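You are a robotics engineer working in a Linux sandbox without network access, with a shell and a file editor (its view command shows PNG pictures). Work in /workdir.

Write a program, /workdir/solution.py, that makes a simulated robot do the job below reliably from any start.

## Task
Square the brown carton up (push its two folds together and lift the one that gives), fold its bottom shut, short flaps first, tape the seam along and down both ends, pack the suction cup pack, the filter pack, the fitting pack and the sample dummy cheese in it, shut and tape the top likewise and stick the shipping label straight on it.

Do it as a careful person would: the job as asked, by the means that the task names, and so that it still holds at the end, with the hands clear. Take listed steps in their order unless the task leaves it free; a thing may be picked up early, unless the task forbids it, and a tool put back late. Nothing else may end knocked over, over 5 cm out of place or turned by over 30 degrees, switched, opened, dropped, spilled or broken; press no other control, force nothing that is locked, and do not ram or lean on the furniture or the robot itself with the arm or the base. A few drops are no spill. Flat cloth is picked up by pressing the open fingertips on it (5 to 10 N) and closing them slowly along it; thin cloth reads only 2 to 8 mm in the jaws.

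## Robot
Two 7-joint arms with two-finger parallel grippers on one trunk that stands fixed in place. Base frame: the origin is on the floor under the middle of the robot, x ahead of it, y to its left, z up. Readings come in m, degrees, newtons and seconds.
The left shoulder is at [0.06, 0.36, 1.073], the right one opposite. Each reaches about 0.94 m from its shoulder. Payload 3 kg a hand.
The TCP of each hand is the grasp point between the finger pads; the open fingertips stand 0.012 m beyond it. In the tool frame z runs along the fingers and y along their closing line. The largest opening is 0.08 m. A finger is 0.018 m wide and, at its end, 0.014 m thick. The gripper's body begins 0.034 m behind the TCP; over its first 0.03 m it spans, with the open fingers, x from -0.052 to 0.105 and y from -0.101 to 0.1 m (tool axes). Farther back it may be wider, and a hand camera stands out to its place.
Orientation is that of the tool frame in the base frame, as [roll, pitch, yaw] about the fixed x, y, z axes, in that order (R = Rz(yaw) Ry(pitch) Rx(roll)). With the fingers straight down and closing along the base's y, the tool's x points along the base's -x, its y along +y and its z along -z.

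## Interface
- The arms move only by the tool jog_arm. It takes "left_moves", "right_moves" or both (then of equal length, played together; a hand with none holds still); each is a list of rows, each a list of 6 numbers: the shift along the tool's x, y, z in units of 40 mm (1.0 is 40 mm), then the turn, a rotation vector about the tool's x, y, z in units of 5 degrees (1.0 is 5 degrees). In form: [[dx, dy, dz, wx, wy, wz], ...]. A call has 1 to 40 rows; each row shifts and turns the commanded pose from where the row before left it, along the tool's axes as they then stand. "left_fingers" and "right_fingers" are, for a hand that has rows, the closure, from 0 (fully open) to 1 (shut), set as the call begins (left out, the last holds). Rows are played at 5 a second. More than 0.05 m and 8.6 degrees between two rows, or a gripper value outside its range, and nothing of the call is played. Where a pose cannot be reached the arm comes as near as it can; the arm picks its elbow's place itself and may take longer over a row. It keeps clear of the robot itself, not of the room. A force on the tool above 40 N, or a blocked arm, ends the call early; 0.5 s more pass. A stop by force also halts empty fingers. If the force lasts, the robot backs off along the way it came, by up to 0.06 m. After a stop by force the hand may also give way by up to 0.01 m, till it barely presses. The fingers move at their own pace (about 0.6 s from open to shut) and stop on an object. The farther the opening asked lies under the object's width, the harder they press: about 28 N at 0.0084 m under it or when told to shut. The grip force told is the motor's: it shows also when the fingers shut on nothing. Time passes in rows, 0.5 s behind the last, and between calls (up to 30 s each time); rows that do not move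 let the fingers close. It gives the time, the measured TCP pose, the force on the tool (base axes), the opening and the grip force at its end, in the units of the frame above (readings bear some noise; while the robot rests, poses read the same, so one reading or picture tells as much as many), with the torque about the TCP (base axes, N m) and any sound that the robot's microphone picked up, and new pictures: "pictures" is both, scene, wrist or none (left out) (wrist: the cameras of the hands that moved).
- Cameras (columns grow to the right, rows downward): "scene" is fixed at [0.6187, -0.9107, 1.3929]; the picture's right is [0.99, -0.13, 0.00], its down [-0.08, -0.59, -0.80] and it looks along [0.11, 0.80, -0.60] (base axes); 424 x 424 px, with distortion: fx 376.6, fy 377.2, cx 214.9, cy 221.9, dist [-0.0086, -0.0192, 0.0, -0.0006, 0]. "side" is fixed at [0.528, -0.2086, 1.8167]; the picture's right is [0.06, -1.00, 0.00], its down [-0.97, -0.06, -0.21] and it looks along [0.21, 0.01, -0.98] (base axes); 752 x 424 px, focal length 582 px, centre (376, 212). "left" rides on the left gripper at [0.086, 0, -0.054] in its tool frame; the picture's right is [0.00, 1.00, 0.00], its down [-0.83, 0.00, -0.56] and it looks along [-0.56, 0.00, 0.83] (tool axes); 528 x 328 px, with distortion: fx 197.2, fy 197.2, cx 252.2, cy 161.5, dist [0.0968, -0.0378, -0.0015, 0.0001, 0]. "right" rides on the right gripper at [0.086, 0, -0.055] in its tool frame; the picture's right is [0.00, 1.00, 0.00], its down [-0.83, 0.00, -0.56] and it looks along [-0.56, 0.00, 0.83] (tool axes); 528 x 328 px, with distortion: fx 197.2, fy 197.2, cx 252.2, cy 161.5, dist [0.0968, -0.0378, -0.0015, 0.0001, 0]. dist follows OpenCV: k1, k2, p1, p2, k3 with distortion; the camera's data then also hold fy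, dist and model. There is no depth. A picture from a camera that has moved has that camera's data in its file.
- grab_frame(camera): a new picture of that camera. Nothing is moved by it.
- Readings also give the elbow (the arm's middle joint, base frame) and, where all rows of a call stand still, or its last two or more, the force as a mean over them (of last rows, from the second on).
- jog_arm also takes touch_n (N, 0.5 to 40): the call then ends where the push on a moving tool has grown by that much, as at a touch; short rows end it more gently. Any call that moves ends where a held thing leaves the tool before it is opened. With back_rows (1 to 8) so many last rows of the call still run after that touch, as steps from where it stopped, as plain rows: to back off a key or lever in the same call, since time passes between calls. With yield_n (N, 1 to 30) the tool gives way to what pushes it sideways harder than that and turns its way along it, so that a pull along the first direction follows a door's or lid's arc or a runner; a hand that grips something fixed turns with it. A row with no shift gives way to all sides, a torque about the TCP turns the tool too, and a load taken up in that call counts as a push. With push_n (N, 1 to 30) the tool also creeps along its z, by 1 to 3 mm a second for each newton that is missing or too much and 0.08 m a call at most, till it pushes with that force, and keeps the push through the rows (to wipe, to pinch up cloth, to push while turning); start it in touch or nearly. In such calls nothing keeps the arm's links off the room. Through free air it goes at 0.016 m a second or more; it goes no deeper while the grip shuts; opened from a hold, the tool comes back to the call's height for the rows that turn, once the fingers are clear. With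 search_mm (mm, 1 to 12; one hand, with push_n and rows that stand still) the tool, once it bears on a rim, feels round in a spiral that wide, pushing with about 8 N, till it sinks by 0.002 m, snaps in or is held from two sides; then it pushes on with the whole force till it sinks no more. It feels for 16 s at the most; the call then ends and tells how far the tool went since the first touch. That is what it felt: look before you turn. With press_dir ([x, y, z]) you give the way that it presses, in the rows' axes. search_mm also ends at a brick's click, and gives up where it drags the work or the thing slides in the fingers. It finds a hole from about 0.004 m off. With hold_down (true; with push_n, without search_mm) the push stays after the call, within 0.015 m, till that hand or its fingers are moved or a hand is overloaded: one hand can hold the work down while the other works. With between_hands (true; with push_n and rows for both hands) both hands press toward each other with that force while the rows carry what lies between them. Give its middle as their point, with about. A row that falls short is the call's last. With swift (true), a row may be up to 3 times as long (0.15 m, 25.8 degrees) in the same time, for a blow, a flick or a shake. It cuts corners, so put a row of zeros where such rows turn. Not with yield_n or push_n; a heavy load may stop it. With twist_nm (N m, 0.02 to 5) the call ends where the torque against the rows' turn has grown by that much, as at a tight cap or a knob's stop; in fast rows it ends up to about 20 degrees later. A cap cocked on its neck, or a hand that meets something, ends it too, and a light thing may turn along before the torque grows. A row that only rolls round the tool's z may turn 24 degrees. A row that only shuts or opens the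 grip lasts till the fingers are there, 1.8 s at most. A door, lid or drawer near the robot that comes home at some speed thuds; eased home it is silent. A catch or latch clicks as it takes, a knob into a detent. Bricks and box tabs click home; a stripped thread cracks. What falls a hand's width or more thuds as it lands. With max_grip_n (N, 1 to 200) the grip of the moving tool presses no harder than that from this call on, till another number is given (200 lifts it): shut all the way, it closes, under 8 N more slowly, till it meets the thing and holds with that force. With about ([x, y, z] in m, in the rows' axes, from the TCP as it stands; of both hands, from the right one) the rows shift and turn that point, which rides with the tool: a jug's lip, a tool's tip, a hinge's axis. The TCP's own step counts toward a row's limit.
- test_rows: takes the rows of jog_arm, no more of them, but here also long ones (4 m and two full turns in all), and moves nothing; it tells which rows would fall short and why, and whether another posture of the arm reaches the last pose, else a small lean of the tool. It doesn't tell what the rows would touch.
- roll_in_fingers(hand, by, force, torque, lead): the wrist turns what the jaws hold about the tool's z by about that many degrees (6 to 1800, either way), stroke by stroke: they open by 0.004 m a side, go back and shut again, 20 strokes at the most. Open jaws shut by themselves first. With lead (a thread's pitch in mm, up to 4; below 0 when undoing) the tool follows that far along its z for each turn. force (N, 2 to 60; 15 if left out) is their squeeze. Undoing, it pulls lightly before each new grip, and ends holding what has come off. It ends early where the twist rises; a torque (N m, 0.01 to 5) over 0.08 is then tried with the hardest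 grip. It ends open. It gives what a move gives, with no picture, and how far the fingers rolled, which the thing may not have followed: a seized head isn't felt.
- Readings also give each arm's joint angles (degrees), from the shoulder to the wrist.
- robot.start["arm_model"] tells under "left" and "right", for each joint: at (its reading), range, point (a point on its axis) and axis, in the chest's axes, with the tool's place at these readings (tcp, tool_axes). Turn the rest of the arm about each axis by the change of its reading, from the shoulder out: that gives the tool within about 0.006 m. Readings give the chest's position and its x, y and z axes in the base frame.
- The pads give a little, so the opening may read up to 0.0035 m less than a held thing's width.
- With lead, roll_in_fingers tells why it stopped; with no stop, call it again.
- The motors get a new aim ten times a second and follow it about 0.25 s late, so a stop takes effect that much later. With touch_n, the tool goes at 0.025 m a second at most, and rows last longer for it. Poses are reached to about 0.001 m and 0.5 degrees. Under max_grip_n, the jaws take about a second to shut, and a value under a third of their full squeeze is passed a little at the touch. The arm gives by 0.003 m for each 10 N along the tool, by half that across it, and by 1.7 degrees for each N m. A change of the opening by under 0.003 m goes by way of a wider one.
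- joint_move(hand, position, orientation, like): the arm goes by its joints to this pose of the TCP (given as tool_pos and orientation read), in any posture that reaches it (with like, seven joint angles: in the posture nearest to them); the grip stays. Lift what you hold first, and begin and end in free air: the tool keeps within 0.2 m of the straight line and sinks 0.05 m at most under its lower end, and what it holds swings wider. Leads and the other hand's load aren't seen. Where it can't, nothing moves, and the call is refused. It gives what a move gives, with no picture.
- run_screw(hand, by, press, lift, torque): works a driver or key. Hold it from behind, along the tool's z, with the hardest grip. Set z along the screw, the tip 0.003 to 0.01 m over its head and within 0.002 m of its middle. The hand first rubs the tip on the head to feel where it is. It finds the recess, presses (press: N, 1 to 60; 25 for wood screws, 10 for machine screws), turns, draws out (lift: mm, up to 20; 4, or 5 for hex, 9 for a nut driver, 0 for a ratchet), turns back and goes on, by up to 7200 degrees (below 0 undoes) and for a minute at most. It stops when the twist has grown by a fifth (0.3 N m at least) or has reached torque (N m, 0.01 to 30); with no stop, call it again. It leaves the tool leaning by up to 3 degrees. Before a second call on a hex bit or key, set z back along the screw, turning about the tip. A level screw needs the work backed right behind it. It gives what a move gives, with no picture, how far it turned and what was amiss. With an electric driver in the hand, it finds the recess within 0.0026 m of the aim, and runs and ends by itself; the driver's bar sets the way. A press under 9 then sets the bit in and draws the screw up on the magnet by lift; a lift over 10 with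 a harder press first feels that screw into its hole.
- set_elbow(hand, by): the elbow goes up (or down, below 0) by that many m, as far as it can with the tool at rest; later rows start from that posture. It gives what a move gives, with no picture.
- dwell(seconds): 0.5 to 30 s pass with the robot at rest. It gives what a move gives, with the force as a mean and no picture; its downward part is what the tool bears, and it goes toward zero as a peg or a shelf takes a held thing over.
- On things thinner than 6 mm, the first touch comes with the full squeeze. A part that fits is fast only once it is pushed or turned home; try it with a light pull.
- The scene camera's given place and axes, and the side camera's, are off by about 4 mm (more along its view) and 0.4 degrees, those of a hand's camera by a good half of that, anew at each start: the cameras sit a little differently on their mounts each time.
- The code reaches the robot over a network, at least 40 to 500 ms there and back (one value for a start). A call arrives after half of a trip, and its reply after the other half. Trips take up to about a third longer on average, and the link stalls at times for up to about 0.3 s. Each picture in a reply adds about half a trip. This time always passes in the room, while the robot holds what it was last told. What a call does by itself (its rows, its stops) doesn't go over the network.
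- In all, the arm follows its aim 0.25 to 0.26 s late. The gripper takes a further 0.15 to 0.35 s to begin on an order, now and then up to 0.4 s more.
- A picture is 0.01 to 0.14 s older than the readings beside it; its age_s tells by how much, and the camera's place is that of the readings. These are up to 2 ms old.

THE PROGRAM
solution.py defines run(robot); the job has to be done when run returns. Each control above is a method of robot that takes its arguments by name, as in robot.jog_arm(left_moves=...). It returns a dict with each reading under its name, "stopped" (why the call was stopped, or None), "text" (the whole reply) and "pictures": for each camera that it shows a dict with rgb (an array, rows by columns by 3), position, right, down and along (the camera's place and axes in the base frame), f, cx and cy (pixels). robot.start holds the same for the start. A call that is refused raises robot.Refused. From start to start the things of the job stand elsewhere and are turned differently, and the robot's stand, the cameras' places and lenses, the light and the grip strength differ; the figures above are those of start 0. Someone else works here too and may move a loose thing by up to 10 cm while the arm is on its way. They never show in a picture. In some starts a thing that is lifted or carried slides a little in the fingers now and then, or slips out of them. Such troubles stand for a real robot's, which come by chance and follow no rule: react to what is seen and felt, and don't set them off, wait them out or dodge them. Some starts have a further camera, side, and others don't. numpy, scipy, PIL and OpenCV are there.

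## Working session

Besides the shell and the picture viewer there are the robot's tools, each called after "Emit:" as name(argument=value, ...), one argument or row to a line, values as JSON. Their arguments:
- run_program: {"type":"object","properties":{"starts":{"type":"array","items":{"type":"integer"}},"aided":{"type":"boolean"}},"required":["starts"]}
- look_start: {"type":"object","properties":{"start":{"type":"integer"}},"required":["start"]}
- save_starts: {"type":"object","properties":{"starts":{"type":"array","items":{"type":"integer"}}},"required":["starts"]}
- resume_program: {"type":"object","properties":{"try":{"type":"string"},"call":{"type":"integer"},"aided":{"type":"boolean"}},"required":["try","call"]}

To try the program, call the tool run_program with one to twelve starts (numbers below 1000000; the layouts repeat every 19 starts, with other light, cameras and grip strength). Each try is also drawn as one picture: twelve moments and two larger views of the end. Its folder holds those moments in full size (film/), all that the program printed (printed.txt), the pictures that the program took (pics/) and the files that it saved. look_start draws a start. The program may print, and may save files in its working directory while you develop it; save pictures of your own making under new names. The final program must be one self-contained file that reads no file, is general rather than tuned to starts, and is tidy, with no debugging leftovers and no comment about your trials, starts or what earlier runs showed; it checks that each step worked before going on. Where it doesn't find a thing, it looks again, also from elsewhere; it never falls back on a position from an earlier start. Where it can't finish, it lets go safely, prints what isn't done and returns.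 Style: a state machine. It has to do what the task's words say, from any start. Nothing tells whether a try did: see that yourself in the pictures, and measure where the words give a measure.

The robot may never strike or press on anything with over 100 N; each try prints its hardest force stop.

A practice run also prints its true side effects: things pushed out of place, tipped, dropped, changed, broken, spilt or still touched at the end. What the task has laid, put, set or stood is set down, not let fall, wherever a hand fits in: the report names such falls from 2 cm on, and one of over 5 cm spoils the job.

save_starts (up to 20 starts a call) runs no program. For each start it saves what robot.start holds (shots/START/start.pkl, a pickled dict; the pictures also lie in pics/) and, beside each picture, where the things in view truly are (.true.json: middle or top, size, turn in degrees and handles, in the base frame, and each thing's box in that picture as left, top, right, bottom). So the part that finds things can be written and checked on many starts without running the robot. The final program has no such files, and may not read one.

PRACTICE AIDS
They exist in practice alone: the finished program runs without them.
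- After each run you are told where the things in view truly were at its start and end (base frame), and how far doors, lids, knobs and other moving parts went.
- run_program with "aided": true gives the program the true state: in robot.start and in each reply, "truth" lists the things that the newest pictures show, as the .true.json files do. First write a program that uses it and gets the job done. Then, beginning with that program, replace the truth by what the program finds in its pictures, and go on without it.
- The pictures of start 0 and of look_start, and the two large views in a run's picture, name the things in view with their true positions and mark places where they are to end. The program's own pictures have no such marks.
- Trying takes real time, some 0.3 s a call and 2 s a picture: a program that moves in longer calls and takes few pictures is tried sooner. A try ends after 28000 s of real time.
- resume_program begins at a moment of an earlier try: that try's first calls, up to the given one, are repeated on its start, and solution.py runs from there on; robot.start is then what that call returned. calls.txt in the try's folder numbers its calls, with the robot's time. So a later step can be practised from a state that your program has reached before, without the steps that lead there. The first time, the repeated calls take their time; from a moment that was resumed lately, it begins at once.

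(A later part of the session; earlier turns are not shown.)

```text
truly, at the start (base frame, m): brown carton middle [0.715, -0.205, 0.742], turned -90.0 degrees; suction cup pack middle [0.605, 0.125, 0.758], turned -86.0 degrees; brown carton inside top [0.673, -0.205, 0.818], turned -90.0 degrees; filter pack middle [0.592, -0.041, 0.76], turned 154.0 degrees; fitting pack middle [0.694, 0.083, 0.754], turned -85.0 degrees; sample dummy cheese middle [0.772, -0.041, 0.758], turned 162.0 degrees; shipping label middle [0.87, 0.065, 0.815], turned -90.0 degrees; brown carton front bottom flap middle [0.629, -0.205, 0.742], turned to 0.0 degrees (shut 90.0, open 0.0); brown carton left bottom flap middle [0.632, -0.175, 0.748], turned to 0.0 degrees (shut 90.0, open 0.0); brown carton back bottom flap middle [0.629, -0.355, 0.751], turned to 0.0 degrees (shut 90.0, open 0.0); brown carton left wall middle [0.715, -0.175, 0.748], turned to 2.0 degrees (shut 90.0, open 0.0); brown carton back wall middle [0.715, -0.355, 0.751], turned to 178.0 degrees (shut 90.0, open 0.0); brown carton left top flap middle [0.797, -0.175, 0.748], turned to 0.0 degrees (shut 90.0, open 0.0); brown carton front top flap middle [0.801, -0.205, 0.742], turned to 0.0 degrees (shut 90.0, open 0.0); brown carton back top flap middle [0.801, -0.355, 0.751], turned to 0.0 degrees (shut 90.0, open 0.0)
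truly, at the end (base frame, m): brown carton middle [0.699, -0.286, 0.79], turned 179.0 degrees; suction cup pack middle [0.744, -0.205, 0.765], turned 180.0 degrees; brown carton inside top [0.701, -0.209, 0.748], turned 179.0 degrees; filter pack middle [0.656, -0.206, 0.767], turned -1.0 degrees; fitting pack middle [0.654, -0.207, 0.801], turned -1.0 degrees; sample dummy cheese middle [0.734, -0.208, 0.801], turned 49.0 degrees; shipping label middle [0.69, -0.238, 0.84], turned -92.0 degrees; blue tape gun middle [0.74, -0.634, 0.769], turned 10.0 degrees; label feeder middle [0.896, 0.065, 0.777], turned -90.0 degrees; brown carton front top flap middle [0.7, -0.247, 0.838], turned to 90.1 degrees (shut 90.0, open 0.0); brown carton back top flap middle [0.695, -0.17, 0.838], turned to 90.1 degrees (shut 90.0, open 0.0); brown carton back wall middle [0.696, -0.132, 0.79], turned to 92.5 degrees (shut 90.0, open 0.0)
truly, parts that move: brown carton front bottom flap turns from 90 (shut) to 0 (open) degrees: 0 at the start, -107.6 to 90.3 on the way, 90 at the end; brown carton left bottom flap turns from 90 (shut) to 0 (open) degrees: 0 at the start, -4.5 to 107.3 on the way, 89.7 at the end; brown carton back bottom flap turns from 90 (shut) to 0 (open) degrees: 0 at the start, -106.4 to 90.3 on the way, 90 at the end; brown carton left wall turns from 90 (shut) to 0 (open) degrees: 2 at the start, 2 to 135 on the way, 87.5 at the end; brown carton back wall turns from 90 (shut) to 0 (open) degrees: 178 at the start, 45 to 178 on the way, 92.5 at the end; brown carton left top flap turns from 90 (shut) to 0 (open) degrees: 0 at the start, 0 to 96.6 on the way, 89.8 at the end; brown carton front top flap turns from 90 (shut) to 0 (open) degrees: 0 at the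 start, -108.6 to 90.3 on the way, 90.1 at the end; brown carton back top flap turns from 90 (shut) to 0 (open) degrees: 0 at the start, -107.8 to 90.3 on the way, 90.1 at the end
The job is done.

start 266: the program ran to its end; ended at 1249 s after 463 calls; force stops 0; side effects: none; picture: runs/102_start266/film.png
truly, at the start (base frame, m): brown carton middle [0.667, -0.21, 0.742], turned -76.0 degrees; suction cup pack middle [0.607, 0.105, 0.758], turned -22.0 degrees; brown carton inside top [0.627, -0.22, 0.818], turned -76.0 degrees; filter pack middle [0.691, 0.004, 0.76], turned 52.0 degrees; fitting pack middle [0.772, 0.056, 0.754], turned 77.0 degrees; sample dummy cheese middle [0.779, 0.196, 0.758], turned -177.0 degrees; shipping label middle [0.872, 0.017, 0.815], turned -88.0 degrees; brown carton front bottom flap middle [0.584, -0.231, 0.742], turned to 0.0 degrees (shut 90.0, open 0.0); brown carton left bottom flap middle [0.58, -0.201, 0.748], turned to 0.0 degrees (shut 90.0, open 0.0); brown carton back bottom flap middle [0.62, -0.376, 0.751], turned to 0.0 degrees (shut 90.0, open 0.0); brown carton left wall middle [0.66, -0.181, 0.748], turned to 2.0 degrees (shut 90.0, open 0.0); brown carton back wall middle [0.704, -0.355, 0.751], turned to 178.0 degrees (shut 90.0, open 0.0); brown carton left top flap middle [0.74, -0.161, 0.748], turned to 0.0 degrees (shut 90.0, open 0.0); brown carton front top flap middle [0.751, -0.189, 0.742], turned to 0.0 degrees (shut 90.0, open 0.0); brown carton back top flap middle [0.788, -0.334, 0.751], turned to 0.0 degrees (shut 90.0, open 0.0); blue tape gun middle [0.722, -0.538, 0.769], turned 1.0 degrees
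truly, at the end (base frame, m): brown carton middle [0.701, -0.291, 0.79], turned 179.0 degrees; suction cup pack middle [0.747, -0.212, 0.765], turned 179.0 degrees; brown carton inside top [0.702, -0.214, 0.748], turned 179.0 degrees; filter pack middle [0.661, -0.212, 0.767], turned -180.0 degrees; fitting pack middle [0.659, -0.213, 0.801], turned 179.0 degrees; sample dummy cheese middle [0.743, -0.214, 0.801], turned -153.0 degrees; shipping label middle [0.692, -0.243, 0.84], turned -91.0 degrees; blue tape gun middle [0.718, -0.537, 0.769], turned 2.0 degrees; label feeder middle [0.898, 0.017, 0.777], turned -88.0 degrees; brown carton front top flap middle [0.702, -0.253, 0.838], turned to 90.0 degrees (shut 90.0, open 0.0); brown carton back top flap middle [0.699, -0.176, 0.838], turned to 90.0 degrees (shut 90.0, open 0.0); brown carton back wall middle [0.699, -0.137, 0.79], turned to 91.7 degrees (shut 90.0, open 0.0)
truly, parts that move: brown carton front bottom flap turns from 90 (shut) to 0 (open) degrees: 0 at the start, -110.6 to 90.3 on the way, 90 at the end; brown carton left bottom flap turns from 90 (shut) to 0 (open) degrees: 0 at the start, -4.9 to 105.5 on the way, 89.7 at the end; brown carton back bottom flap turns from 90 (shut) to 0 (open) degrees: 0 at the start, -107.5 to 90.3 on the way, 90 at the end; brown carton left wall turns from 90 (shut) to 0 (open) degrees: 2 at the start, 2 to 135 on the way, 88.3 at the end; brown carton back wall turns from 90 (shut) to 0 (open) degrees: 178 at the start, 45 to 178 on the way, 91.7 at the end; brown carton left top flap turns from 90 (shut) to 0 (open) degrees: 0 at the start, 0 to 96.3 on the way, 89.7 at the end; brown carton front top flap turns from 90 (shut) to 0 (open) degrees: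 0 at the start, -107.7 to 90.3 on the way, 90 at the end; brown carton back top flap turns from 90 (shut) to 0 (open) degrees: 0 at the start, -109.8 to 90.3 on the way, 90 at the end
pack: stopped in row 13 (right hand): the held thing left the tool; the commanded pose is now the measured one
aim_gun: the tape gun's roller is not to be seen over the seam
aim_gun: the tape gun's roller is not to be seen over the seam
aim_gun: the tape gun's roller is not to be seen over the seam
The job is done.

start 267: the program ran to its end; ended at 927 s after 393 calls; force stops 0; side effects: none; picture: runs/102_start267/film.png
truly, at the start (base frame, m): brown carton middle [0.696, -0.245, 0.742], turned -85.0 degrees; suction cup pack middle [0.585, -0.003, 0.758], turned -155.0 degrees; brown carton inside top [0.654, -0.249, 0.818], turned -85.0 degrees; filter pack middle [0.667, 0.215, 0.76], turned -136.0 degrees; fitting pack middle [0.721, 0.115, 0.754], turned -179.0 degrees; sample dummy cheese middle [0.691, -0.071, 0.758], turned -44.0 degrees; shipping label middle [0.898, 0.049, 0.815], turned -59.0 degrees; brown carton front bottom flap middle [0.61, -0.253, 0.742], turned to 0.0 degrees (shut 90.0, open 0.0); brown carton left bottom flap middle [0.611, -0.223, 0.748], turned to 0.0 degrees (shut 90.0, open 0.0); brown carton back bottom flap middle [0.625, -0.402, 0.751], turned to 0.0 degrees (shut 90.0, open 0.0); brown carton left wall middle [0.693, -0.215, 0.748], turned to 2.0 degrees (shut 90.0, open 0.0); brown carton back wall middle [0.711, -0.394, 0.751], turned to 178.0 degrees (shut 90.0, open 0.0); brown carton left top flap middle [0.776, -0.207, 0.748], turned to 0.0 degrees (shut 90.0, open 0.0); brown carton front top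 flap middle [0.782, -0.237, 0.742], turned to 0.0 degrees (shut 90.0, open 0.0); brown carton back top flap middle [0.797, -0.386, 0.751], turned to 0.0 degrees (shut 90.0, open 0.0)
truly, at the end (base frame, m): brown carton middle [0.705, -0.289, 0.79], turned 180.0 degrees; suction cup pack middle [0.754, -0.211, 0.765], turned 179.0 degrees; brown carton inside top [0.705, -0.212, 0.748], turned 180.0 degrees; filter pack middle [0.665, -0.212, 0.767], turned 0.0 degrees; fitting pack middle [0.661, -0.21, 0.801], turned 0.0 degrees; sample dummy cheese middle [0.739, -0.21, 0.801], turned 9.0 degrees; shipping label middle [0.697, -0.242, 0.84], turned -89.0 degrees; blue tape gun middle [0.826, -0.66, 0.769], turned -13.0 degrees; label feeder middle [0.92, 0.062, 0.777], turned -59.0 degrees; brown carton front top flap middle [0.705, -0.251, 0.838], turned to 90.1 degrees (shut 90.0, open 0.0); brown carton back top flap middle [0.699, -0.174, 0.838], turned to 90.0 degrees (shut 90.0, open 0.0); brown carton back wall middle [0.699, -0.135, 0.79], turned to 92.4 degrees (shut 90.0, open 0.0)
truly, parts that move: brown carton front bottom flap turns from 90 (shut) to 0 (open) degrees: 0 at the start, -111.4 to 90.3 on the way, 90 at the end; brown carton left bottom flap turns from 90 (shut) to 0 (open) degrees: 0 at the start, -4.6 to 110.3 on the way, 89.7 at the end; brown carton back bottom flap turns from 90 (shut) to 0 (open) degrees: 0 at the start, -106.2 to 90.3 on the way, 90 at the end; brown carton left wall turns from 90 (shut) to 0 (open) degrees: 2 at the start, 2 to 134.5 on the way, 87.6 at the end; brown carton back wall turns from 90 (shut) to 0 (open) degrees: 178 at the start, 45.5 to 178 on the way, 92.4 at the end; brown carton left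 top flap turns from 90 (shut) to 0 (open) degrees: 0 at the start, 0 to 97.7 on the way, 89.8 at the end; brown carton front top flap turns from 90 (shut) to 0 (open) degrees: 0 at the start, -109.8 to 90.3 on the way, 90.1 at the end; brown carton back top flap turns from 90 (shut) to 0 (open) degrees: 0 at the start, -108.5 to 90.3 on the way, 90 at the end
The job is done.

start 268: the program ran to its end; ended at 1047 s after 386 calls; force stops 0; side effects: none; picture: runs/102_start268/film.png
truly, at the start (base frame, m): brown carton middle [0.665, -0.135, 0.742], turned -91.0 degrees; suction cup pack middle [0.629, 0.198, 0.758], turned 148.0 degrees; brown carton inside top [0.623, -0.134, 0.818], turned -91.0 degrees; filter pack middle [0.646, 0.057, 0.76], turned 95.0 degrees; fitting pack middle [0.74, 0.186, 0.754], turned 160.0 degrees; sample dummy cheese middle [0.776, 0.021, 0.758], turned -95.0 degrees; shipping label middle [0.87, 0.115, 0.815], turned -90.0 degrees; brown carton back bottom flap middle [0.576, -0.283, 0.751], turned to 0.0 degrees (shut 90.0, open 0.0); brown carton front bottom flap middle [0.579, -0.133, 0.742], turned to 0.0 degrees (shut 90.0, open 0.0); brown carton left bottom flap middle [0.584, -0.103, 0.748], turned to 0.0 degrees (shut 90.0, open 0.0); brown carton right bottom flap middle [0.579, -0.313, 0.744], turned to -0.0 degrees (shut 90.0, open 0.0); brown carton back wall middle [0.662, -0.285, 0.751], turned to 178.0 degrees (shut 90.0, open 0.0); brown carton left wall middle [0.666, -0.105, 0.748], turned to 2.0 degrees (shut 90.0, open 0.0); brown carton right wall middle [0.662, -0.315, 0.744], turned to 2.0 degrees (shut 90.0, open 0.0); brown carton back top flap middle [0.749, -0.287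, 0.751], turned to 0.0 degrees (shut 90.0, open 0.0); brown carton left top flap middle [0.748, -0.107, 0.748], turned to 0.0 degrees (shut 90.0, open 0.0)
truly, at the end (base frame, m): brown carton middle [0.701, -0.287, 0.79], turned 180.0 degrees; suction cup pack middle [0.747, -0.21, 0.765], turned 0.0 degrees; brown carton inside top [0.701, -0.21, 0.748], turned 180.0 degrees; filter pack middle [0.657, -0.208, 0.767], turned 180.0 degrees; fitting pack middle [0.658, -0.209, 0.801], turned 180.0 degrees; sample dummy cheese middle [0.739, -0.211, 0.801], turned -133.0 degrees; shipping label middle [0.693, -0.24, 0.84], turned -91.0 degrees; blue tape gun middle [0.739, -0.591, 0.769], turned 10.0 degrees; label feeder middle [0.896, 0.115, 0.777], turned -90.0 degrees; brown carton front top flap middle [0.701, -0.249, 0.838], turned to 90.1 degrees (shut 90.0, open 0.0); brown carton back top flap middle [0.696, -0.172, 0.838], turned to 90.0 degrees (shut 90.0, open 0.0); brown carton back wall middle [0.696, -0.134, 0.79], turned to 92.3 degrees (shut 90.0, open 0.0)
truly, parts that move: brown carton back bottom flap turns from 90 (shut) to 0 (open) degrees: 0 at the start, -107.5 to 90.3 on the way, 90 at the end; brown carton front bottom flap turns from 90 (shut) to 0 (open) degrees: 0 at the start, -108.3 to 90.3 on the way, 90 at the end; brown carton left bottom flap turns from 90 (shut) to 0 (open) degrees: 0 at the start, -5 to 109.5 on the way, 89.7 at the end; brown carton right bottom flap turns from 90 (shut) to 0 (open) degrees: -0 at the start, -1.4 to 108.1 on the way, 89.7 at the end; brown carton back wall turns from 90 (shut) to 0 (open) degrees: 178 at the start, 45.5 to 178 on the way, 92.3 at the end; brown carton left wall turns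 from 90 (shut) to 0 (open) degrees: 2 at the start, 2 to 134.5 on the way, 87.7 at the end; brown carton right wall turns from 90 (shut) to 0 (open) degrees: 2 at the start, 2 to 134.5 on the way, 87.7 at the end; brown carton back top flap turns from 90 (shut) to 0 (open) degrees: 0 at the start, -108.3 to 90.3 on the way, 90 at the end
The job is done.

start 269: the program ran to its end; ended at 1208 s after 428 calls; force stops 0; side effects: none; picture: runs/102_start269/film.png
truly, at the start (base frame, m): brown carton middle [0.727, -0.324, 0.742], turned -89.0 degrees; suction cup pack middle [0.686, 0.18, 0.758], turned -13.0 degrees; brown carton inside top [0.685, -0.324, 0.818], turned -89.0 degrees; filter pack middle [0.685, -0.067, 0.76], turned 39.0 degrees; fitting pack middle [0.615, 0.025, 0.754], turned 11.0 degrees; sample dummy cheese middle [0.865, -0.163, 0.758], turned 12.0 degrees; shipping label middle [0.866, 0.069, 0.815], turned -90.0 degrees; brown carton back bottom flap middle [0.642, -0.475, 0.751], turned to 0.0 degrees (shut 90.0, open 0.0); brown carton front bottom flap middle [0.64, -0.325, 0.742], turned to 0.0 degrees (shut 90.0, open 0.0); brown carton left bottom flap middle [0.644, -0.295, 0.748], turned to 0.0 degrees (shut 90.0, open 0.0); brown carton right bottom flap middle [0.646, -0.505, 0.744], turned to -0.0 degrees (shut 90.0, open 0.0); brown carton back wall middle [0.728, -0.474, 0.751], turned to 178.0 degrees (shut 90.0, open 0.0); brown carton left wall middle [0.726, -0.294, 0.748], turned to 2.0 degrees (shut 90.0, open 0.0); brown carton right wall middle [0.729, -0.504, 0.744], turned to 2.0 degrees (shut 90.0, open 0.0); brown carton back top flap middle [0.815, -0.473, 0.751], turned to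 0.0 degrees (shut 90.0, open 0.0); brown carton left top flap middle [0.809, -0.293, 0.748], turned to 0.0 degrees (shut 90.0, open 0.0)
truly, at the end (base frame, m): brown carton middle [0.701, -0.287, 0.79], turned 178.0 degrees; suction cup pack middle [0.746, -0.21, 0.765], turned 178.0 degrees; brown carton inside top [0.703, -0.211, 0.748], turned 178.0 degrees; filter pack middle [0.66, -0.209, 0.767], turned -180.0 degrees; fitting pack middle [0.659, -0.209, 0.801], turned 178.0 degrees; sample dummy cheese middle [0.738, -0.211, 0.801], turned 18.0 degrees; shipping label middle [0.692, -0.241, 0.84], turned -92.0 degrees; blue tape gun middle [0.76, -0.664, 0.769], turned 23.0 degrees; label feeder middle [0.892, 0.069, 0.777], turned -90.0 degrees; brown carton front top flap middle [0.702, -0.249, 0.838], turned to 90.1 degrees (shut 90.0, open 0.0); brown carton back top flap middle [0.699, -0.172, 0.838], turned to 90.0 degrees (shut 90.0, open 0.0); brown carton back wall middle [0.7, -0.134, 0.79], turned to 92.1 degrees (shut 90.0, open 0.0)
truly, parts that move: brown carton back bottom flap turns from 90 (shut) to 0 (open) degrees: 0 at the start, -109.7 to 90.3 on the way, 90 at the end; brown carton front bottom flap turns from 90 (shut) to 0 (open) degrees: 0 at the start, -107.7 to 90.3 on the way, 90 at the end; brown carton left bottom flap turns from 90 (shut) to 0 (open) degrees: 0 at the start, -5.2 to 107.7 on the way, 89.7 at the end; brown carton right bottom flap turns from 90 (shut) to 0 (open) degrees: -0 at the start, -1.6 to 104.1 on the way, 89.7 at the end; brown carton back wall turns from 90 (shut) to 0 (open) degrees: 178 at the start, 47.1 to 178 on the way, 92.1 at the end; brown carton left wall turns from 90 (shut) to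 0 (open) degrees: 2 at the start, 2 to 132.9 on the way, 87.9 at the end; brown carton right wall turns from 90 (shut) to 0 (open) degrees: 2 at the start, 2 to 132.9 on the way, 87.9 at the end; brown carton back top flap turns from 90 (shut) to 0 (open) degrees: 0 at the start, -110.5 to 90.3 on the way, 90 at the end
spread_flaps: a hand met something on its way in
pack: the right hand's jaws read 0.000 m instead of 0.042 m
The job is done.

start 270: the program ran to its end; ended at 1119 s after 397 calls; force stops 0; side effects: none; picture: runs/102_start270/film.png
truly, at the start (base frame, m): brown carton middle [0.765, -0.155, 0.742], turned -90.0 degrees; suction cup pack middle [0.804, 0.127, 0.758], turned -67.0 degrees; brown carton inside top [0.723, -0.155, 0.818], turned -90.0 degrees; filter pack middle [0.618, 0.145, 0.76], turned 139.0 degrees; fitting pack middle [0.732, 0.249, 0.754], turned -126.0 degrees; sample dummy cheese middle [0.737, 0.01, 0.758], turned -75.0 degrees; shipping label middle [0.92, 0.115, 0.815], turned -90.0 degrees; brown carton back bottom flap middle [0.679, -0.305, 0.751], turned to 0.0 degrees (shut 90.0, open 0.0); brown carton front bottom flap middle [0.679, -0.155, 0.742], turned to 0.0 degrees (shut 90.0, open 0.0); brown carton left bottom flap middle [0.683, -0.125, 0.748], turned to 0.0 degrees (shut 90.0, open 0.0); brown carton back wall middle [0.765, -0.305, 0.751], turned to 178.0 degrees (shut 90.0, open 0.0); brown carton left wall middle [0.765, -0.125, 0.748], turned to 2.0 degrees (shut 90.0, open 0.0); label feeder middle [0.946, 0.115, 0.777], turned -90.0 degrees; brown carton back top flap middle [0.851, -0.305, 0.751], turned to 0.0 degrees (shut 90.0, open 0.0); brown carton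 left top flap middle [0.847, -0.125, 0.748], turned to 0.0 degrees (shut 90.0, open 0.0); brown carton front top flap middle [0.851, -0.155, 0.742], turned to 0.0 degrees (shut 90.0, open 0.0)
truly, at the end (base frame, m): brown carton middle [0.702, -0.286, 0.79], turned 179.0 degrees; suction cup pack middle [0.75, -0.211, 0.765], turned 179.0 degrees; brown carton inside top [0.704, -0.209, 0.748], turned 179.0 degrees; filter pack middle [0.665, -0.208, 0.767], turned 180.0 degrees; fitting pack middle [0.662, -0.208, 0.801], turned -1.0 degrees; sample dummy cheese middle [0.737, -0.208, 0.801], turned -22.0 degrees; shipping label middle [0.693, -0.236, 0.84], turned -91.0 degrees; blue tape gun middle [0.789, -0.589, 0.769], turned 10.0 degrees; label feeder middle [0.946, 0.115, 0.777], turned -90.0 degrees; brown carton back top flap middle [0.699, -0.17, 0.838], turned to 90.0 degrees (shut 90.0, open 0.0); brown carton front top flap middle [0.703, -0.248, 0.838], turned to 90.1 degrees (shut 90.0, open 0.0); brown carton back wall middle [0.7, -0.132, 0.79], turned to 92.2 degrees (shut 90.0, open 0.0)
truly, parts that move: brown carton back bottom flap turns from 90 (shut) to 0 (open) degrees: 0 at the start, -108.5 to 90.3 on the way, 90 at the end; brown carton front bottom flap turns from 90 (shut) to 0 (open) degrees: 0 at the start, -108.7 to 90.3 on the way, 90 at the end; brown carton left bottom flap turns from 90 (shut) to 0 (open) degrees: 0 at the start, -4.8 to 107.5 on the way, 89.7 at the end; brown carton back wall turns from 90 (shut) to 0 (open) degrees: 178 at the start, 45 to 178 on the way, 92.2 at the end; brown carton left wall turns from 90 (shut) to 0 (open) degrees: 2 at the start, 2 to 135 on the way, 87.8 at the end; brown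 carton back top flap turns from 90 (shut) to 0 (open) degrees: 0 at the start, -108.2 to 90.3 on the way, 90 at the end; brown carton left top flap turns from 90 (shut) to 0 (open) degrees: 0 at the start, 0 to 99.5 on the way, 89.8 at the end; brown carton front top flap turns from 90 (shut) to 0 (open) degrees: 0 at the start, -107.8 to 90.3 on the way, 90.1 at the end
The job is done.
```

```bash
cd /workdir; cat /tmp/fin2.py; rm -f v/a.png; R=102 python3 - < /tmp/fin2.py; cmp solution.py solution_102.py && echo same
```

```text
import os,glob,json,numpy as np,cv2
from PIL import Image
R=os.environ['R']; rows=[]
for d in sorted(glob.glob(f'/workdir/runs/{R}_start*'),key=lambda s:int(s.split('start')[1])):
    fs=sorted(glob.glob(d+'/pics/*_right.json')); meta=[json.load(open(f)) for f in fs]
    def isend(m,z): return abs(m['position'][2]-z)<0.012 and abs(m['along'][2]+0.83)<0.02 and abs(abs(m['along'][0])-0.56)<0.03 and abs(m['position'][1]+.2)<.1
    tiles=[]
    for z in (0.74+.172+.107,0.74+.098+.107):
        idx=[i for i in range(1,len(meta)-1) if isend(meta[i],z) and isend(meta[i+1],z) and meta[i]['along'][0]*meta[i+1]['along'][0]<0]
        for k in (-1,0,1):
            tiles.append(fs[idx[-1]+k] if idx else None)
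    tiles.append(fs[-1])
    row=[]
    for f in tiles:
        if f is None: row.append(np.zeros((130,210,3),np.uint8)); continue
        im=Image.open(f.replace('.json','.png')).convert('RGB').crop((62,20,442,255)).resize((210,130),Image.LANCZOS)
        row.append(np.array(im))
    im=np.ascontiguousarray(np.hstack(row)); cv2.putText(im,d.split('start')[1],(2,14),0,.5,(255,255,255),1)
    rows.append(im)
Image.fromarray(np.vstack(rows)).save('/workdir/v/a.png')
same
```

View /workdir/v/a.png

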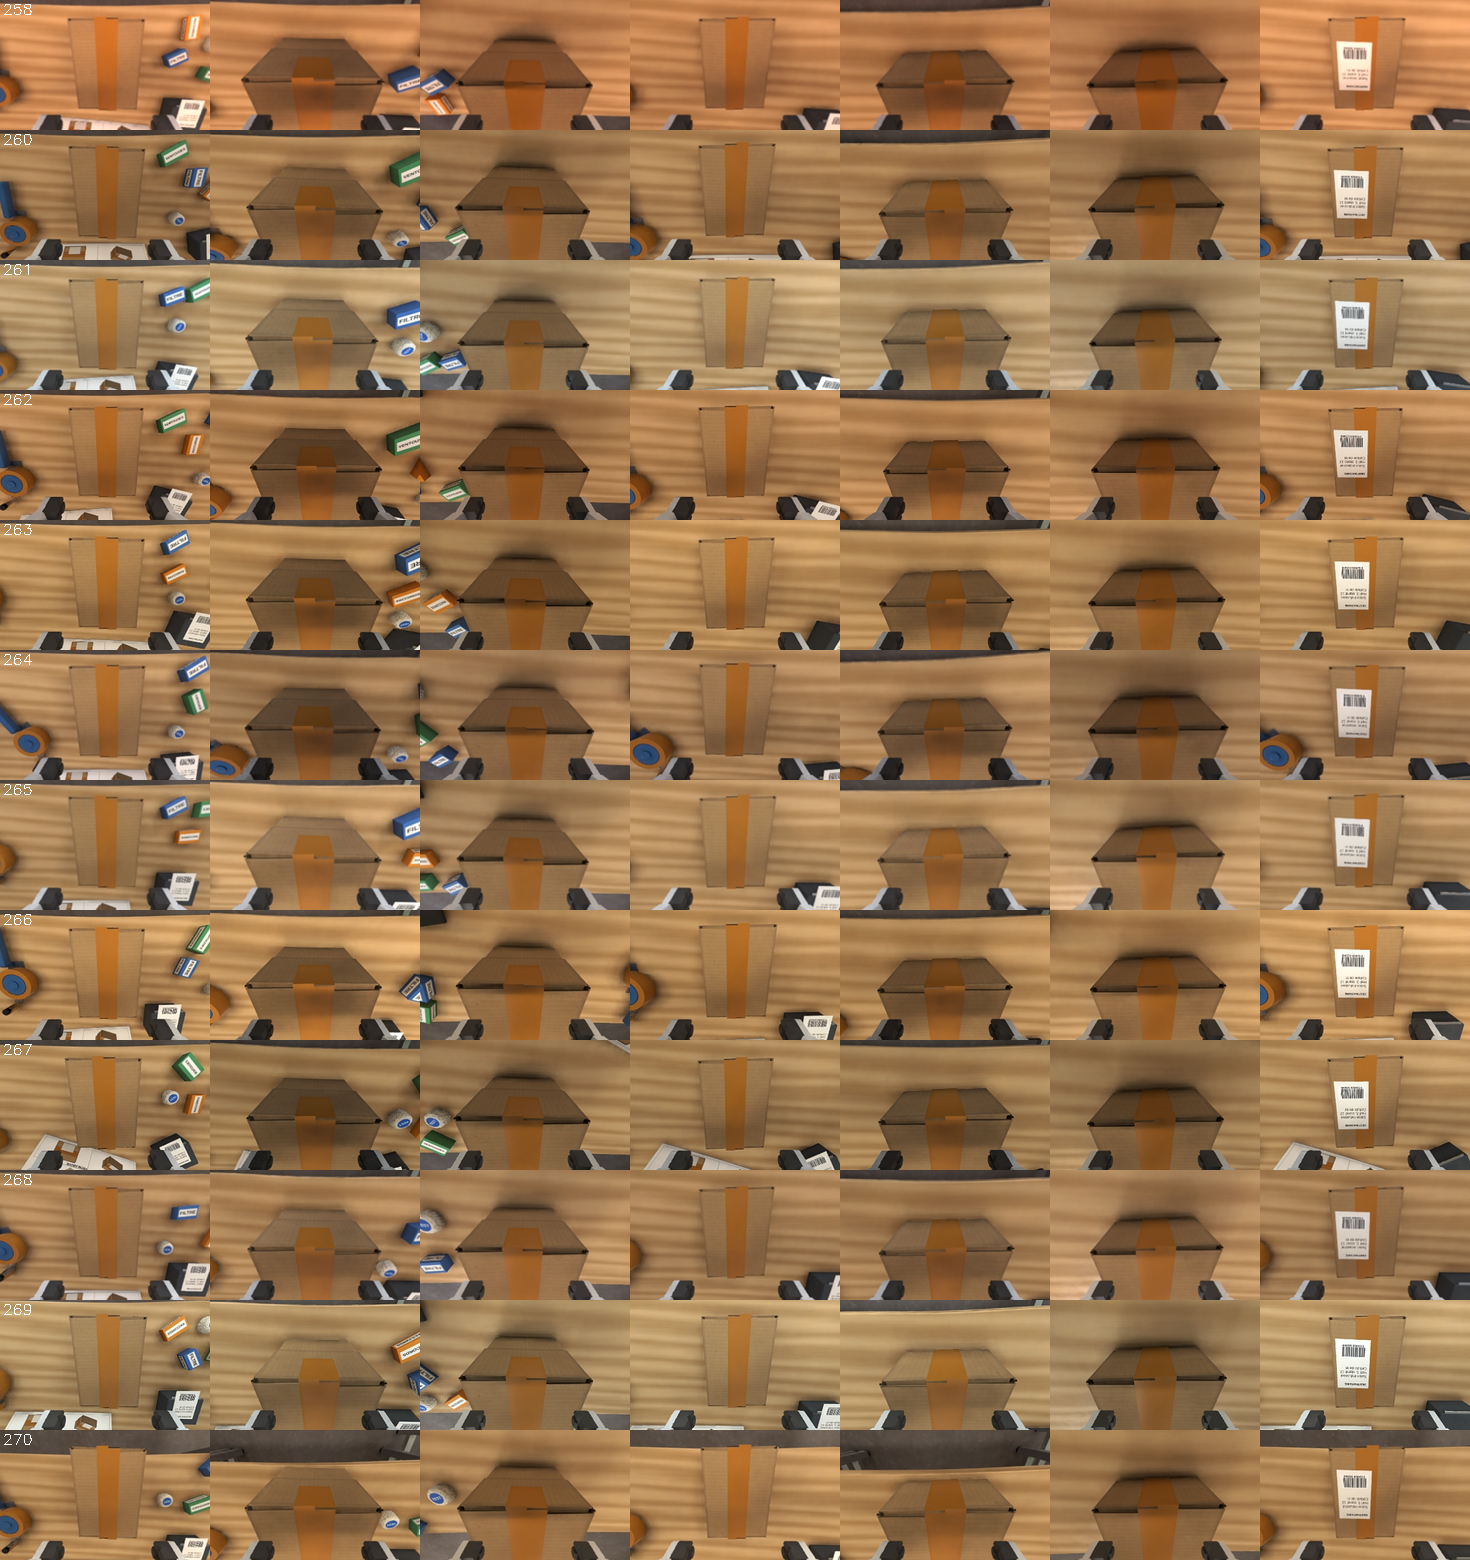

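```bash
cd /workdir; grep -n "RETRIES" -A14 src/p6_job.py | head -70; grep -n "def take_gun" -A75 src/p6_job.py; sed -n 330,430p runs/102_start266/calls.txt | cut -c1-110
```

```text
84:    RETRIES = {
85-        "survey": ("survey", 1, HANDS),
86-        "clear_room": ("clear_room", 6, HANDS),
87-        "lay_straight": ("lay_straight", 3, HANDS),
88-        "square_up": ("lay_straight", 3, HANDS),
89-        "true_up": ("true_up", 3, HANDS),
90-        "spread_flaps": ("see_again", 3, HANDS),
91-        "fold_short_flaps": ("see_again", 3, HANDS),
92-        "fold_left_flap": ("see_again", 3, HANDS[::-1]),
93-        "fold_right_flap": ("fold_right_flap", 3, ["right"]),
94-        "hold_flaps": ("see_again", 3, HANDS),
95-        "see_seam": ("see_again", 3, HANDS),
96-        "take_gun": ("take_gun", 5, ["right"]),
97-        "aim_gun": ("return_gun", 3, []),
98-        "tape_far_half": ("shift_hold", 2, []),
--
147:        if name in self.TAPING and not (self.holds("right") and self.setbacks[name] < self.RETRIES[name][1]):
148-            name = "taping"
149-        self.setbacks[name] += 1
150:        following, limit, hands = self.RETRIES.get(name, (None, 0, HANDS))
151-        go_on = self.setbacks[name] <= limit
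152-        if name == "return_gun" and not self.holds("right"):
153-            hands = ["right"]
154-        if not go_on and name in ("take_gun", "return_gun", "fetch_gun") and self.flaps == "taped":
155-            following, hands, go_on = "check_tape", HANDS, True
156-        for hand in reversed(hands if go_on else HANDS):
157-            for step in (self.put_back, self.open_and_rise, self.stand_by):
158-                try:
159-                    self.arms.true_up(hand)
160-                    step(hand)
161-                except (Setback, self.robot.Refused) as setback:
162-                    print(f"while letting go: {setback}")
163-        if "left" in hands and self.flaps == "shut":
164-            self.flaps = "ajar"
679:    def take_gun(self):
680-        arms = self.arms
681-        for _ in range(4):
682-            old, gun = self.site.gun, self.see_gun()
683-            if gun is None:
684-                return self.fetch_gun
685-            self.site.gun = gun
686-            if norm(gun.p - old.p) < 0.02:
687-                break
688-        self.gun_home = self.gun_home or gun
689-        self.gun_tilt, self.gun_length = 41.0, 0.235
690-        grip = on_lying_gun(gun)
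691-        self.travel_down("right", grip, 0.3)
692-        self.reach_in(right=grip)
693-        self.load = Grip("right", grip, 0.023)
694-        arms.grip("right", 1)
695-        self.check_grip()
696-        self.undone.setdefault("put the tape gun back")
697-        arms.go("right", grip.up(0.11), step=0.012)
698-        arms.true_up("right")
699-        self.load = self.load._replace(pose=on_lying_gun(self.gun_home, 28))
700-        self.check_grip()
701-        return self.return_gun if self.flaps == "taped" else self.aim_gun
702-
703-    def roller(self, a, h, lean):
704-        """The right hand's pose with the gun's roller over the seam, a from its middle and h above the rim."""
705-        return on_gun(self.box.at(a, 0, h), -self.box.along, lean, self.gun_tilt, self.gun_length)
706-
707-    def roller_offset(self):
708-        """The roller's place in the tool's axes."""
709-        model = self.roller(0, 0, 0)
710-        return model.R.T @ (self.box.p - model.p)
711-
712-    def roller_place(self):
713-        """Where the roller is by the hand's readings: how far along the seam and how far above the rim."""
714-        hand = self.arms.pose("right")
715-        offset = hand.p + hand.R @ self.roller_offset() - self.box.p
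716-        return offset @ self.box.along, offset[2]
717-
718-    def gun_beside(self, a):
719-        """Two poses of the upright gun to the right of the carton: just above the table and just above the rim."""
720-        heights = self.table + 0.06 - self.box.p[2], 0.04
721-        return [self.roller(a, height, 12).shifted(-0.15 * self.box.across) for height in heights]
722-
723-    def swing_gun(self, start, goal):
724-        """Poses that turn the gun from start to goal while its head goes straight and so stays near the table."""
725-        offset, way = self.roller_offset(), []
726-        for f in np.linspace(0.125, 1, 8):
727-            R = self.arms.between("right", start, goal, f).R
728-            head = (1 - f) * (start.p + start.R @ offset) + f * (goal.p + goal.R @ offset)
729-            way.append(self.arms.within_reach("right", Pose(head - R @ offset, R)))
730-        return way
731-
732-    def roller_touch(self, a, h, lean, force):
733-        """Goes toward this place of the roller till it touches, and tells where that is."""
734-        if not self.arms.go("right", self.roller(a, h, lean), touch_n=force, step=0.003):
735-            raise Setback("the tape gun's roller has missed the carton")
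736-        return self.roller_place()
737-
738-    def aim_gun(self):
739-        """Brings the roller in line with the seam, as the left hand's camera sees it, and against the far end."""
740-        arms, box, roller = self.arms, self.box, self.roller
741-        low, high = self.gun_beside(0.07)
742-        # The handle swings out toward the left hand, so the turn begins well away from it.
743-        clear = arms.aim["right"].shifted(min(box.p[1] - 0.38 - arms.aim["right"].p[1], 0) * Y)
744-        way = [clear, *self.swing_gun(clear, low), high, roller(0.1, 0.04, 12), roller(0.135, 0.03, 12)]
745-        arms.go("right", way, step=0.03, turn=7)
746-        for _ in range(4):
747-            aside = find_roller(self.look("left"), box.at(0.135, 0, 0.03), box.across)
748-            if aside is None or abs(aside) < 0.0025:
749-                break
750-            self.gun_tilt += np.degrees(aside / 0.209)
751-            arms.go("right", [roller(0.135, 0.03, 12)] * 2, turn=3)
752-        self.check_grip()
753-        if aside is None or abs(aside) > 0.005:
754-            raise Setback("the tape gun's roller is not to be seen over the seam")
330 909.1 s jog_arm
331 911.4 s jog_arm
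332 913.4 s jog_arm
333 916.3 s jog_arm
334 923.0 s jog_arm
335 923.4 s grab_frame
336 929.9 s jog_arm
337 934.8 s jog_arm
338 936.9 s jog_arm
339 938.6 s jog_arm
340 941.5 s jog_arm
341 941.9 s grab_frame
342 945.9 s jog_arm
343 946.2 s grab_frame
344 950.6 s jog_arm
345 951.0 s grab_frame
346 954.7 s jog_arm
347 957.2 s jog_arm
348 959.3 s jog_arm
349 962.2 s jog_arm
350 969.2 s jog_arm
351 969.6 s grab_frame
352 976.1 s jog_arm
353 981.0 s jog_arm
354 983.3 s jog_arm
355 985.0 s jog_arm
356 987.9 s jog_arm
357 988.3 s grab_frame
358 992.4 s jog_arm
359 992.8 s grab_frame
360 997.1 s jog_arm
361 997.5 s grab_frame
362 1001.2 s jog_arm
363 1003.5 s jog_arm
364 1005.6 s jog_arm
365 1008.5 s jog_arm
366 1015.0 s jog_arm
367 1015.3 s grab_frame
368 1017.9 s jog_arm
369 1018.2 s grab_frame
370 1019.7 s jog_arm
371 1020.1 s grab_frame
372 1022.6 s jog_arm
373 1025.0 s jog_arm
374 1026.7 s jog_arm
375 1028.4 s jog_arm
376 1030.0 s jog_arm
377 1031.7 s jog_arm
378 1033.6 s jog_arm
379 1035.5 s jog_arm
380 1037.3 s jog_arm
381 1039.2 s jog_arm
382 1040.9 s jog_arm
383 1044.2 s jog_arm
384 1046.0 s jog_arm
385 1047.7 s jog_arm
386 1049.8 s jog_arm
387 1052.0 s jog_arm
388 1054.1 s jog_arm
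389 1058.8 s jog_arm
390 1061.3 s jog_arm
391 1063.8 s jog_arm
392 1066.4 s jog_arm
393 1069.5 s jog_arm
394 1072.8 s jog_arm
395 1075.7 s jog_arm
396 1078.1 s jog_arm
397 1080.2 s jog_arm
398 1083.3 s jog_arm
399 1085.1 s jog_arm
400 1086.8 s jog_arm
401 1088.7 s jog_arm
402 1090.8 s jog_arm
403 1092.7 s jog_arm
404 1094.8 s jog_arm
405 1096.7 s jog_arm
406 1098.6 s jog_arm
407 1100.5 s jog_arm
408 1102.2 s jog_arm
409 1103.9 s jog_arm
410 1106.5 s jog_arm
411 1114.7 s jog_arm
412 1119.8 s jog_arm
413 1121.9 s jog_arm
414 1123.6 s jog_arm
415 1127.2 s jog_arm
416 1127.6 s grab_frame
417 1131.8 s jog_arm
418 1134.0 s joint_move
419 1136.9 s jog_arm
420 1137.3 s grab_frame
421 1139.8 s jog_arm
422 1140.2 s grab_frame
423 1141.7 s jog_arm
424 1148.0 s jog_arm
425 1148.4 s grab_frame
426 1149.9 s jog_arm
427 1155.8 s jog_arm
428 1158.3 s jog_arm
429 1158.8 s grab_frame
430 1163.9 s jog_arm
```

```bash
cd /workdir; ls runs/102_start266/pics/*.png | xargs -n1 basename | tail -50 | tr '\n' ' '
```

```text
098_right.png 114_right.png 153_right.png 155_right.png 162_left.png 164_left.png 166_left.png 217_right.png 220_right.png 222_right.png 226_right.png 237_right.png 245_right.png 257_right.png 259_right.png 271_right.png 274_right.png 286_right.png 289_left.png 300_left.png 303_right.png 315_right.png 317_right.png 319_right.png 330_right.png 361_right.png 363_right.png 370_left.png 376_right.png 378_right.png 381_right.png 387_left.png 393_right.png 395_right.png 397_right.png 404_left.png 410_right.png 412_right.png 414_right.png 421_left.png 423_left.png 425_left.png 472_right.png 476_right.png 478_right.png 481_right.png 485_left.png 497_right.png 507_right.png 520_right.png 
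```

```bash
cd /workdir; rm -f v/a.png; python3 - <<'E'
import cv2, numpy as np
n=['162','166','370','387','404','421','423','425']
im=[cv2.putText(cv2.resize(cv2.imread(f'runs/102_start266/pics/{k}_left.png'),None,fx=1.3,fy=1.3),k,(4,20),0,.7,(0,255,0),2) for k in n]
cv2.imwrite('v/a.png',np.vstack([np.hstack(im[i:i+2]) for i in range(0,8,2)]))
E
grep -n "class Shot" -A95 src/p2_shot.py; cat runs/102_start266/pics/370_left.json
```

```text
10:class Shot:
11-    """A picture from a hand's camera, white-balanced on the wooden table top."""
12-
13-    WOOD = np.array([200.0, 152.0, 95.0])
14-    # log(red / green), log(blue / green) and how far they may stray
15-    TINTS = {"wood": (0.27, -0.45, 0.17), "plain": (0.0, -0.06, 0.25), "green": (-0.55, -0.4, 0.42),
16-             "blue": (-0.42, 0.42, 0.42), "orange": (0.56, -1.1, 0.42)}
17-
18-    # The camera's drawn place and axes in the tool frame, and the outline (right, down; mm) that it would see
19-    # of an open finger's black pad at PAD_DEPTH.
20-    PLACE, AXES = np.array([0.0857, 0.0, -0.0546]), np.array([[0, 1, 0], [-0.827, 0, -0.562], [-0.562, 0, 0.827]])
21-    PAD = np.array([(48.3, 26.9), (37.9, 27.1), (37.4, 29.0), (37.9, 30.9), (36.3, 31.5), (35.8, 34.6), (36.4, 40.2),
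22-                    (39.2, 42.6), (38.4, 44.7), (40.5, 51.0), (49.1, 51.3), (54.8, 40.9), (56.0, 40.7)])
23-    PAD_DEPTH = 0.095
24-
25-    def __init__(self, picture, tool, mount=(0.0, 0.0, 0.0)):
26-        """mount: how far the camera sits from its drawn place, along its own axes."""
27-        self.mount = np.asarray(mount, float)
28-        self.eye = tool.p + tool.R @ (self.PLACE + self.mount @ self.AXES)
29-        self.axes = np.array([picture[k] for k in ("right", "down", "along")], float)
30-        self.focal = np.array([picture["f"], picture.get("fy", picture["f"])], float)
31-        self.centre = np.array([picture["cx"], picture["cy"]], float) - 0.5
32-        self.distortion = list(picture.get("dist", [0.0] * 5))
33-        self.rgb = np.asarray(picture["rgb"], np.float32)
34-        self.seen = self._beside_fingers()
35-        self.colour = self.rgb
36-        self._maps = {}
37-
38-    def _lens(self, local):
39-        depth = np.maximum(local[..., 2], 1e-3)
40-        x, y = local[..., 0] / depth, local[..., 1] / depth
41-        k1, k2, p1, p2, k3 = self.distortion
42-        r = np.minimum(x * x + y * y, 2.6)
43-        radial = 1 + k1 * r + k2 * r * r + k3 * r ** 3
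44-        bent = [x * radial + 2 * p1 * x * y + p2 * (r + 2 * x * x), y * radial + p1 * (r + 2 * y * y) + 2 * p2 * x * y]
45-        return np.stack(bent, -1) * self.focal + self.centre
46-
47-    def pixels(self, points):
48-        return self._lens((np.asarray(points, float) - self.eye) @ self.axes.T)
49-
50-    def _beside_fingers(self):
51-        """1 where the picture is not hidden by the hand's own open fingers."""
52-        seen = np.ones(self.rgb.shape[:2], np.float32)
53-        outlines = [[(0.036, 0.015), (0.058, 0.015), (0.036, -0.012), (0.062, -0.012)],
54-                    [(0.04, -0.005), (0.06, -0.005), (0.05, -0.05), (0.1, -0.05)]]
55-        for side in (1, -1):
56-            for outline in outlines:
57-                corners = np.array([(x, side * y, z) for x in (-0.012, 0.012) for y, z in outline])
58-                pixels = self._lens((corners - self.PLACE) @ self.AXES.T - self.mount)
59-                cv2.fillConvexPoly(seen, cv2.convexHull(np.round(pixels).astype(np.int32)), 0)
60-        return seen
61-
62-    def hide(self, corners):
63-        """Blanks out the convex thing that has these corners."""
64-        cv2.fillConvexPoly(self.seen, cv2.convexHull(np.round(self.pixels(corners)).astype(np.int32)), 0)
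65-        self._maps = {}
66-
67-    def _pad(self, side, mount):
68-        return self._lens(np.column_stack([self.PAD * (side, 1) / 1000, [self.PAD_DEPTH] * len(self.PAD)]) - mount)
69-
70-    def find_mount(self, other):
71-        """Where the camera really sits, from where the open fingers' pads show in this picture and another."""
72-        def slopes(image):
73-            image = cv2.GaussianBlur(image.astype(np.float32), (0, 0), 1.0)
74-            return np.dstack([cv2.Sobel(image, cv2.CV_32F, 1, 0), cv2.Sobel(image, cv2.CV_32F, 0, 1)])
75-
76-        picture = slopes(np.sqrt(np.maximum(self.rgb, other.rgb).mean(axis=2)))
77-        mount = np.zeros(3)
78-        for reach in (24, 5):
79-            middles = []
80-            for side in (1, -1):
81-                outline = self._pad(side, mount)
82-                corner = np.floor(outline.min(axis=0)).astype(int) - 5
83-                width, height = np.ceil(outline.max(axis=0)).astype(int) + 6 - corner
84-                drawn = np.ones((8 * height, 8 * width), np.float32)
85-                cv2.fillPoly(drawn, [np.round(8 * (outline - corner) + 3.5).astype(np.int32)], 0)
86-                window = picture[corner[1] - reach:, corner[0] - reach:][:height + 2 * reach, :width + 2 * reach]
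87-                pattern = slopes(cv2.resize(drawn, (width, height), interpolation=cv2.INTER_AREA))
88-                match = cv2.matchTemplate(window, pattern, cv2.TM_CCORR)
89-                peak = cv2.minMaxLoc(cv2.resize(match, None, fx=8, fy=8, interpolation=cv2.INTER_CUBIC))[3]
90-                middles.append(outline.mean(axis=0) + (np.array(peak) - 3.5) / 8 - reach)
91-            mount = least_squares(lambda m: np.ravel([self._pad(side, m).mean(axis=0) - middle for side, middle
92-                                                      in zip((1, -1), middles)]), mount, x_scale=0.001).x
93-        return mount
94-
95-    def sample(self, image, points):
96-        """The image's values at these points in space (an array of rows by columns by 3); 0 outside."""
97-        uv = np.clip(self.pixels(points), -9, 9999).astype(np.float32)
98-        return cv2.remap(image, uv[..., 0], uv[..., 1], cv2.INTER_LINEAR, borderValue=0)
99-
100-    def wood(self, table):
101-        """The colour that this picture gives the table top."""
102-        points = level_grid((0.74, -0.23, table), (0.16, 0.47), 0.005)
103-        rgb = self.sample(self.rgb, points)[self.sample(self.seen, points) > 0.99]
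104-        warm = (rgb[:, 0] > 1.05 * rgb[:, 1]) & (rgb[:, 1] > 1.15 * rgb[:, 2]) & (rgb[:, 1] > 50)
105-        return np.median(rgb[warm], axis=0) if warm.sum() > 200 else self.WOOD
{"position": [0.5127, -0.2152, 0.8588], "right": [-0.0051, 1.0, -0.0027], "down": [0.4354, 0.0047, 0.9002], "along": [0.9002, 0.0035, -0.4354], "f": 197.2, "cx": 252.2, "cy": 161.5, "fy": 197.2, "dist": [0.0968, -0.0378, -0.0015, 0.0001, 0], "model": "radial", "age_s": 0.042}
```

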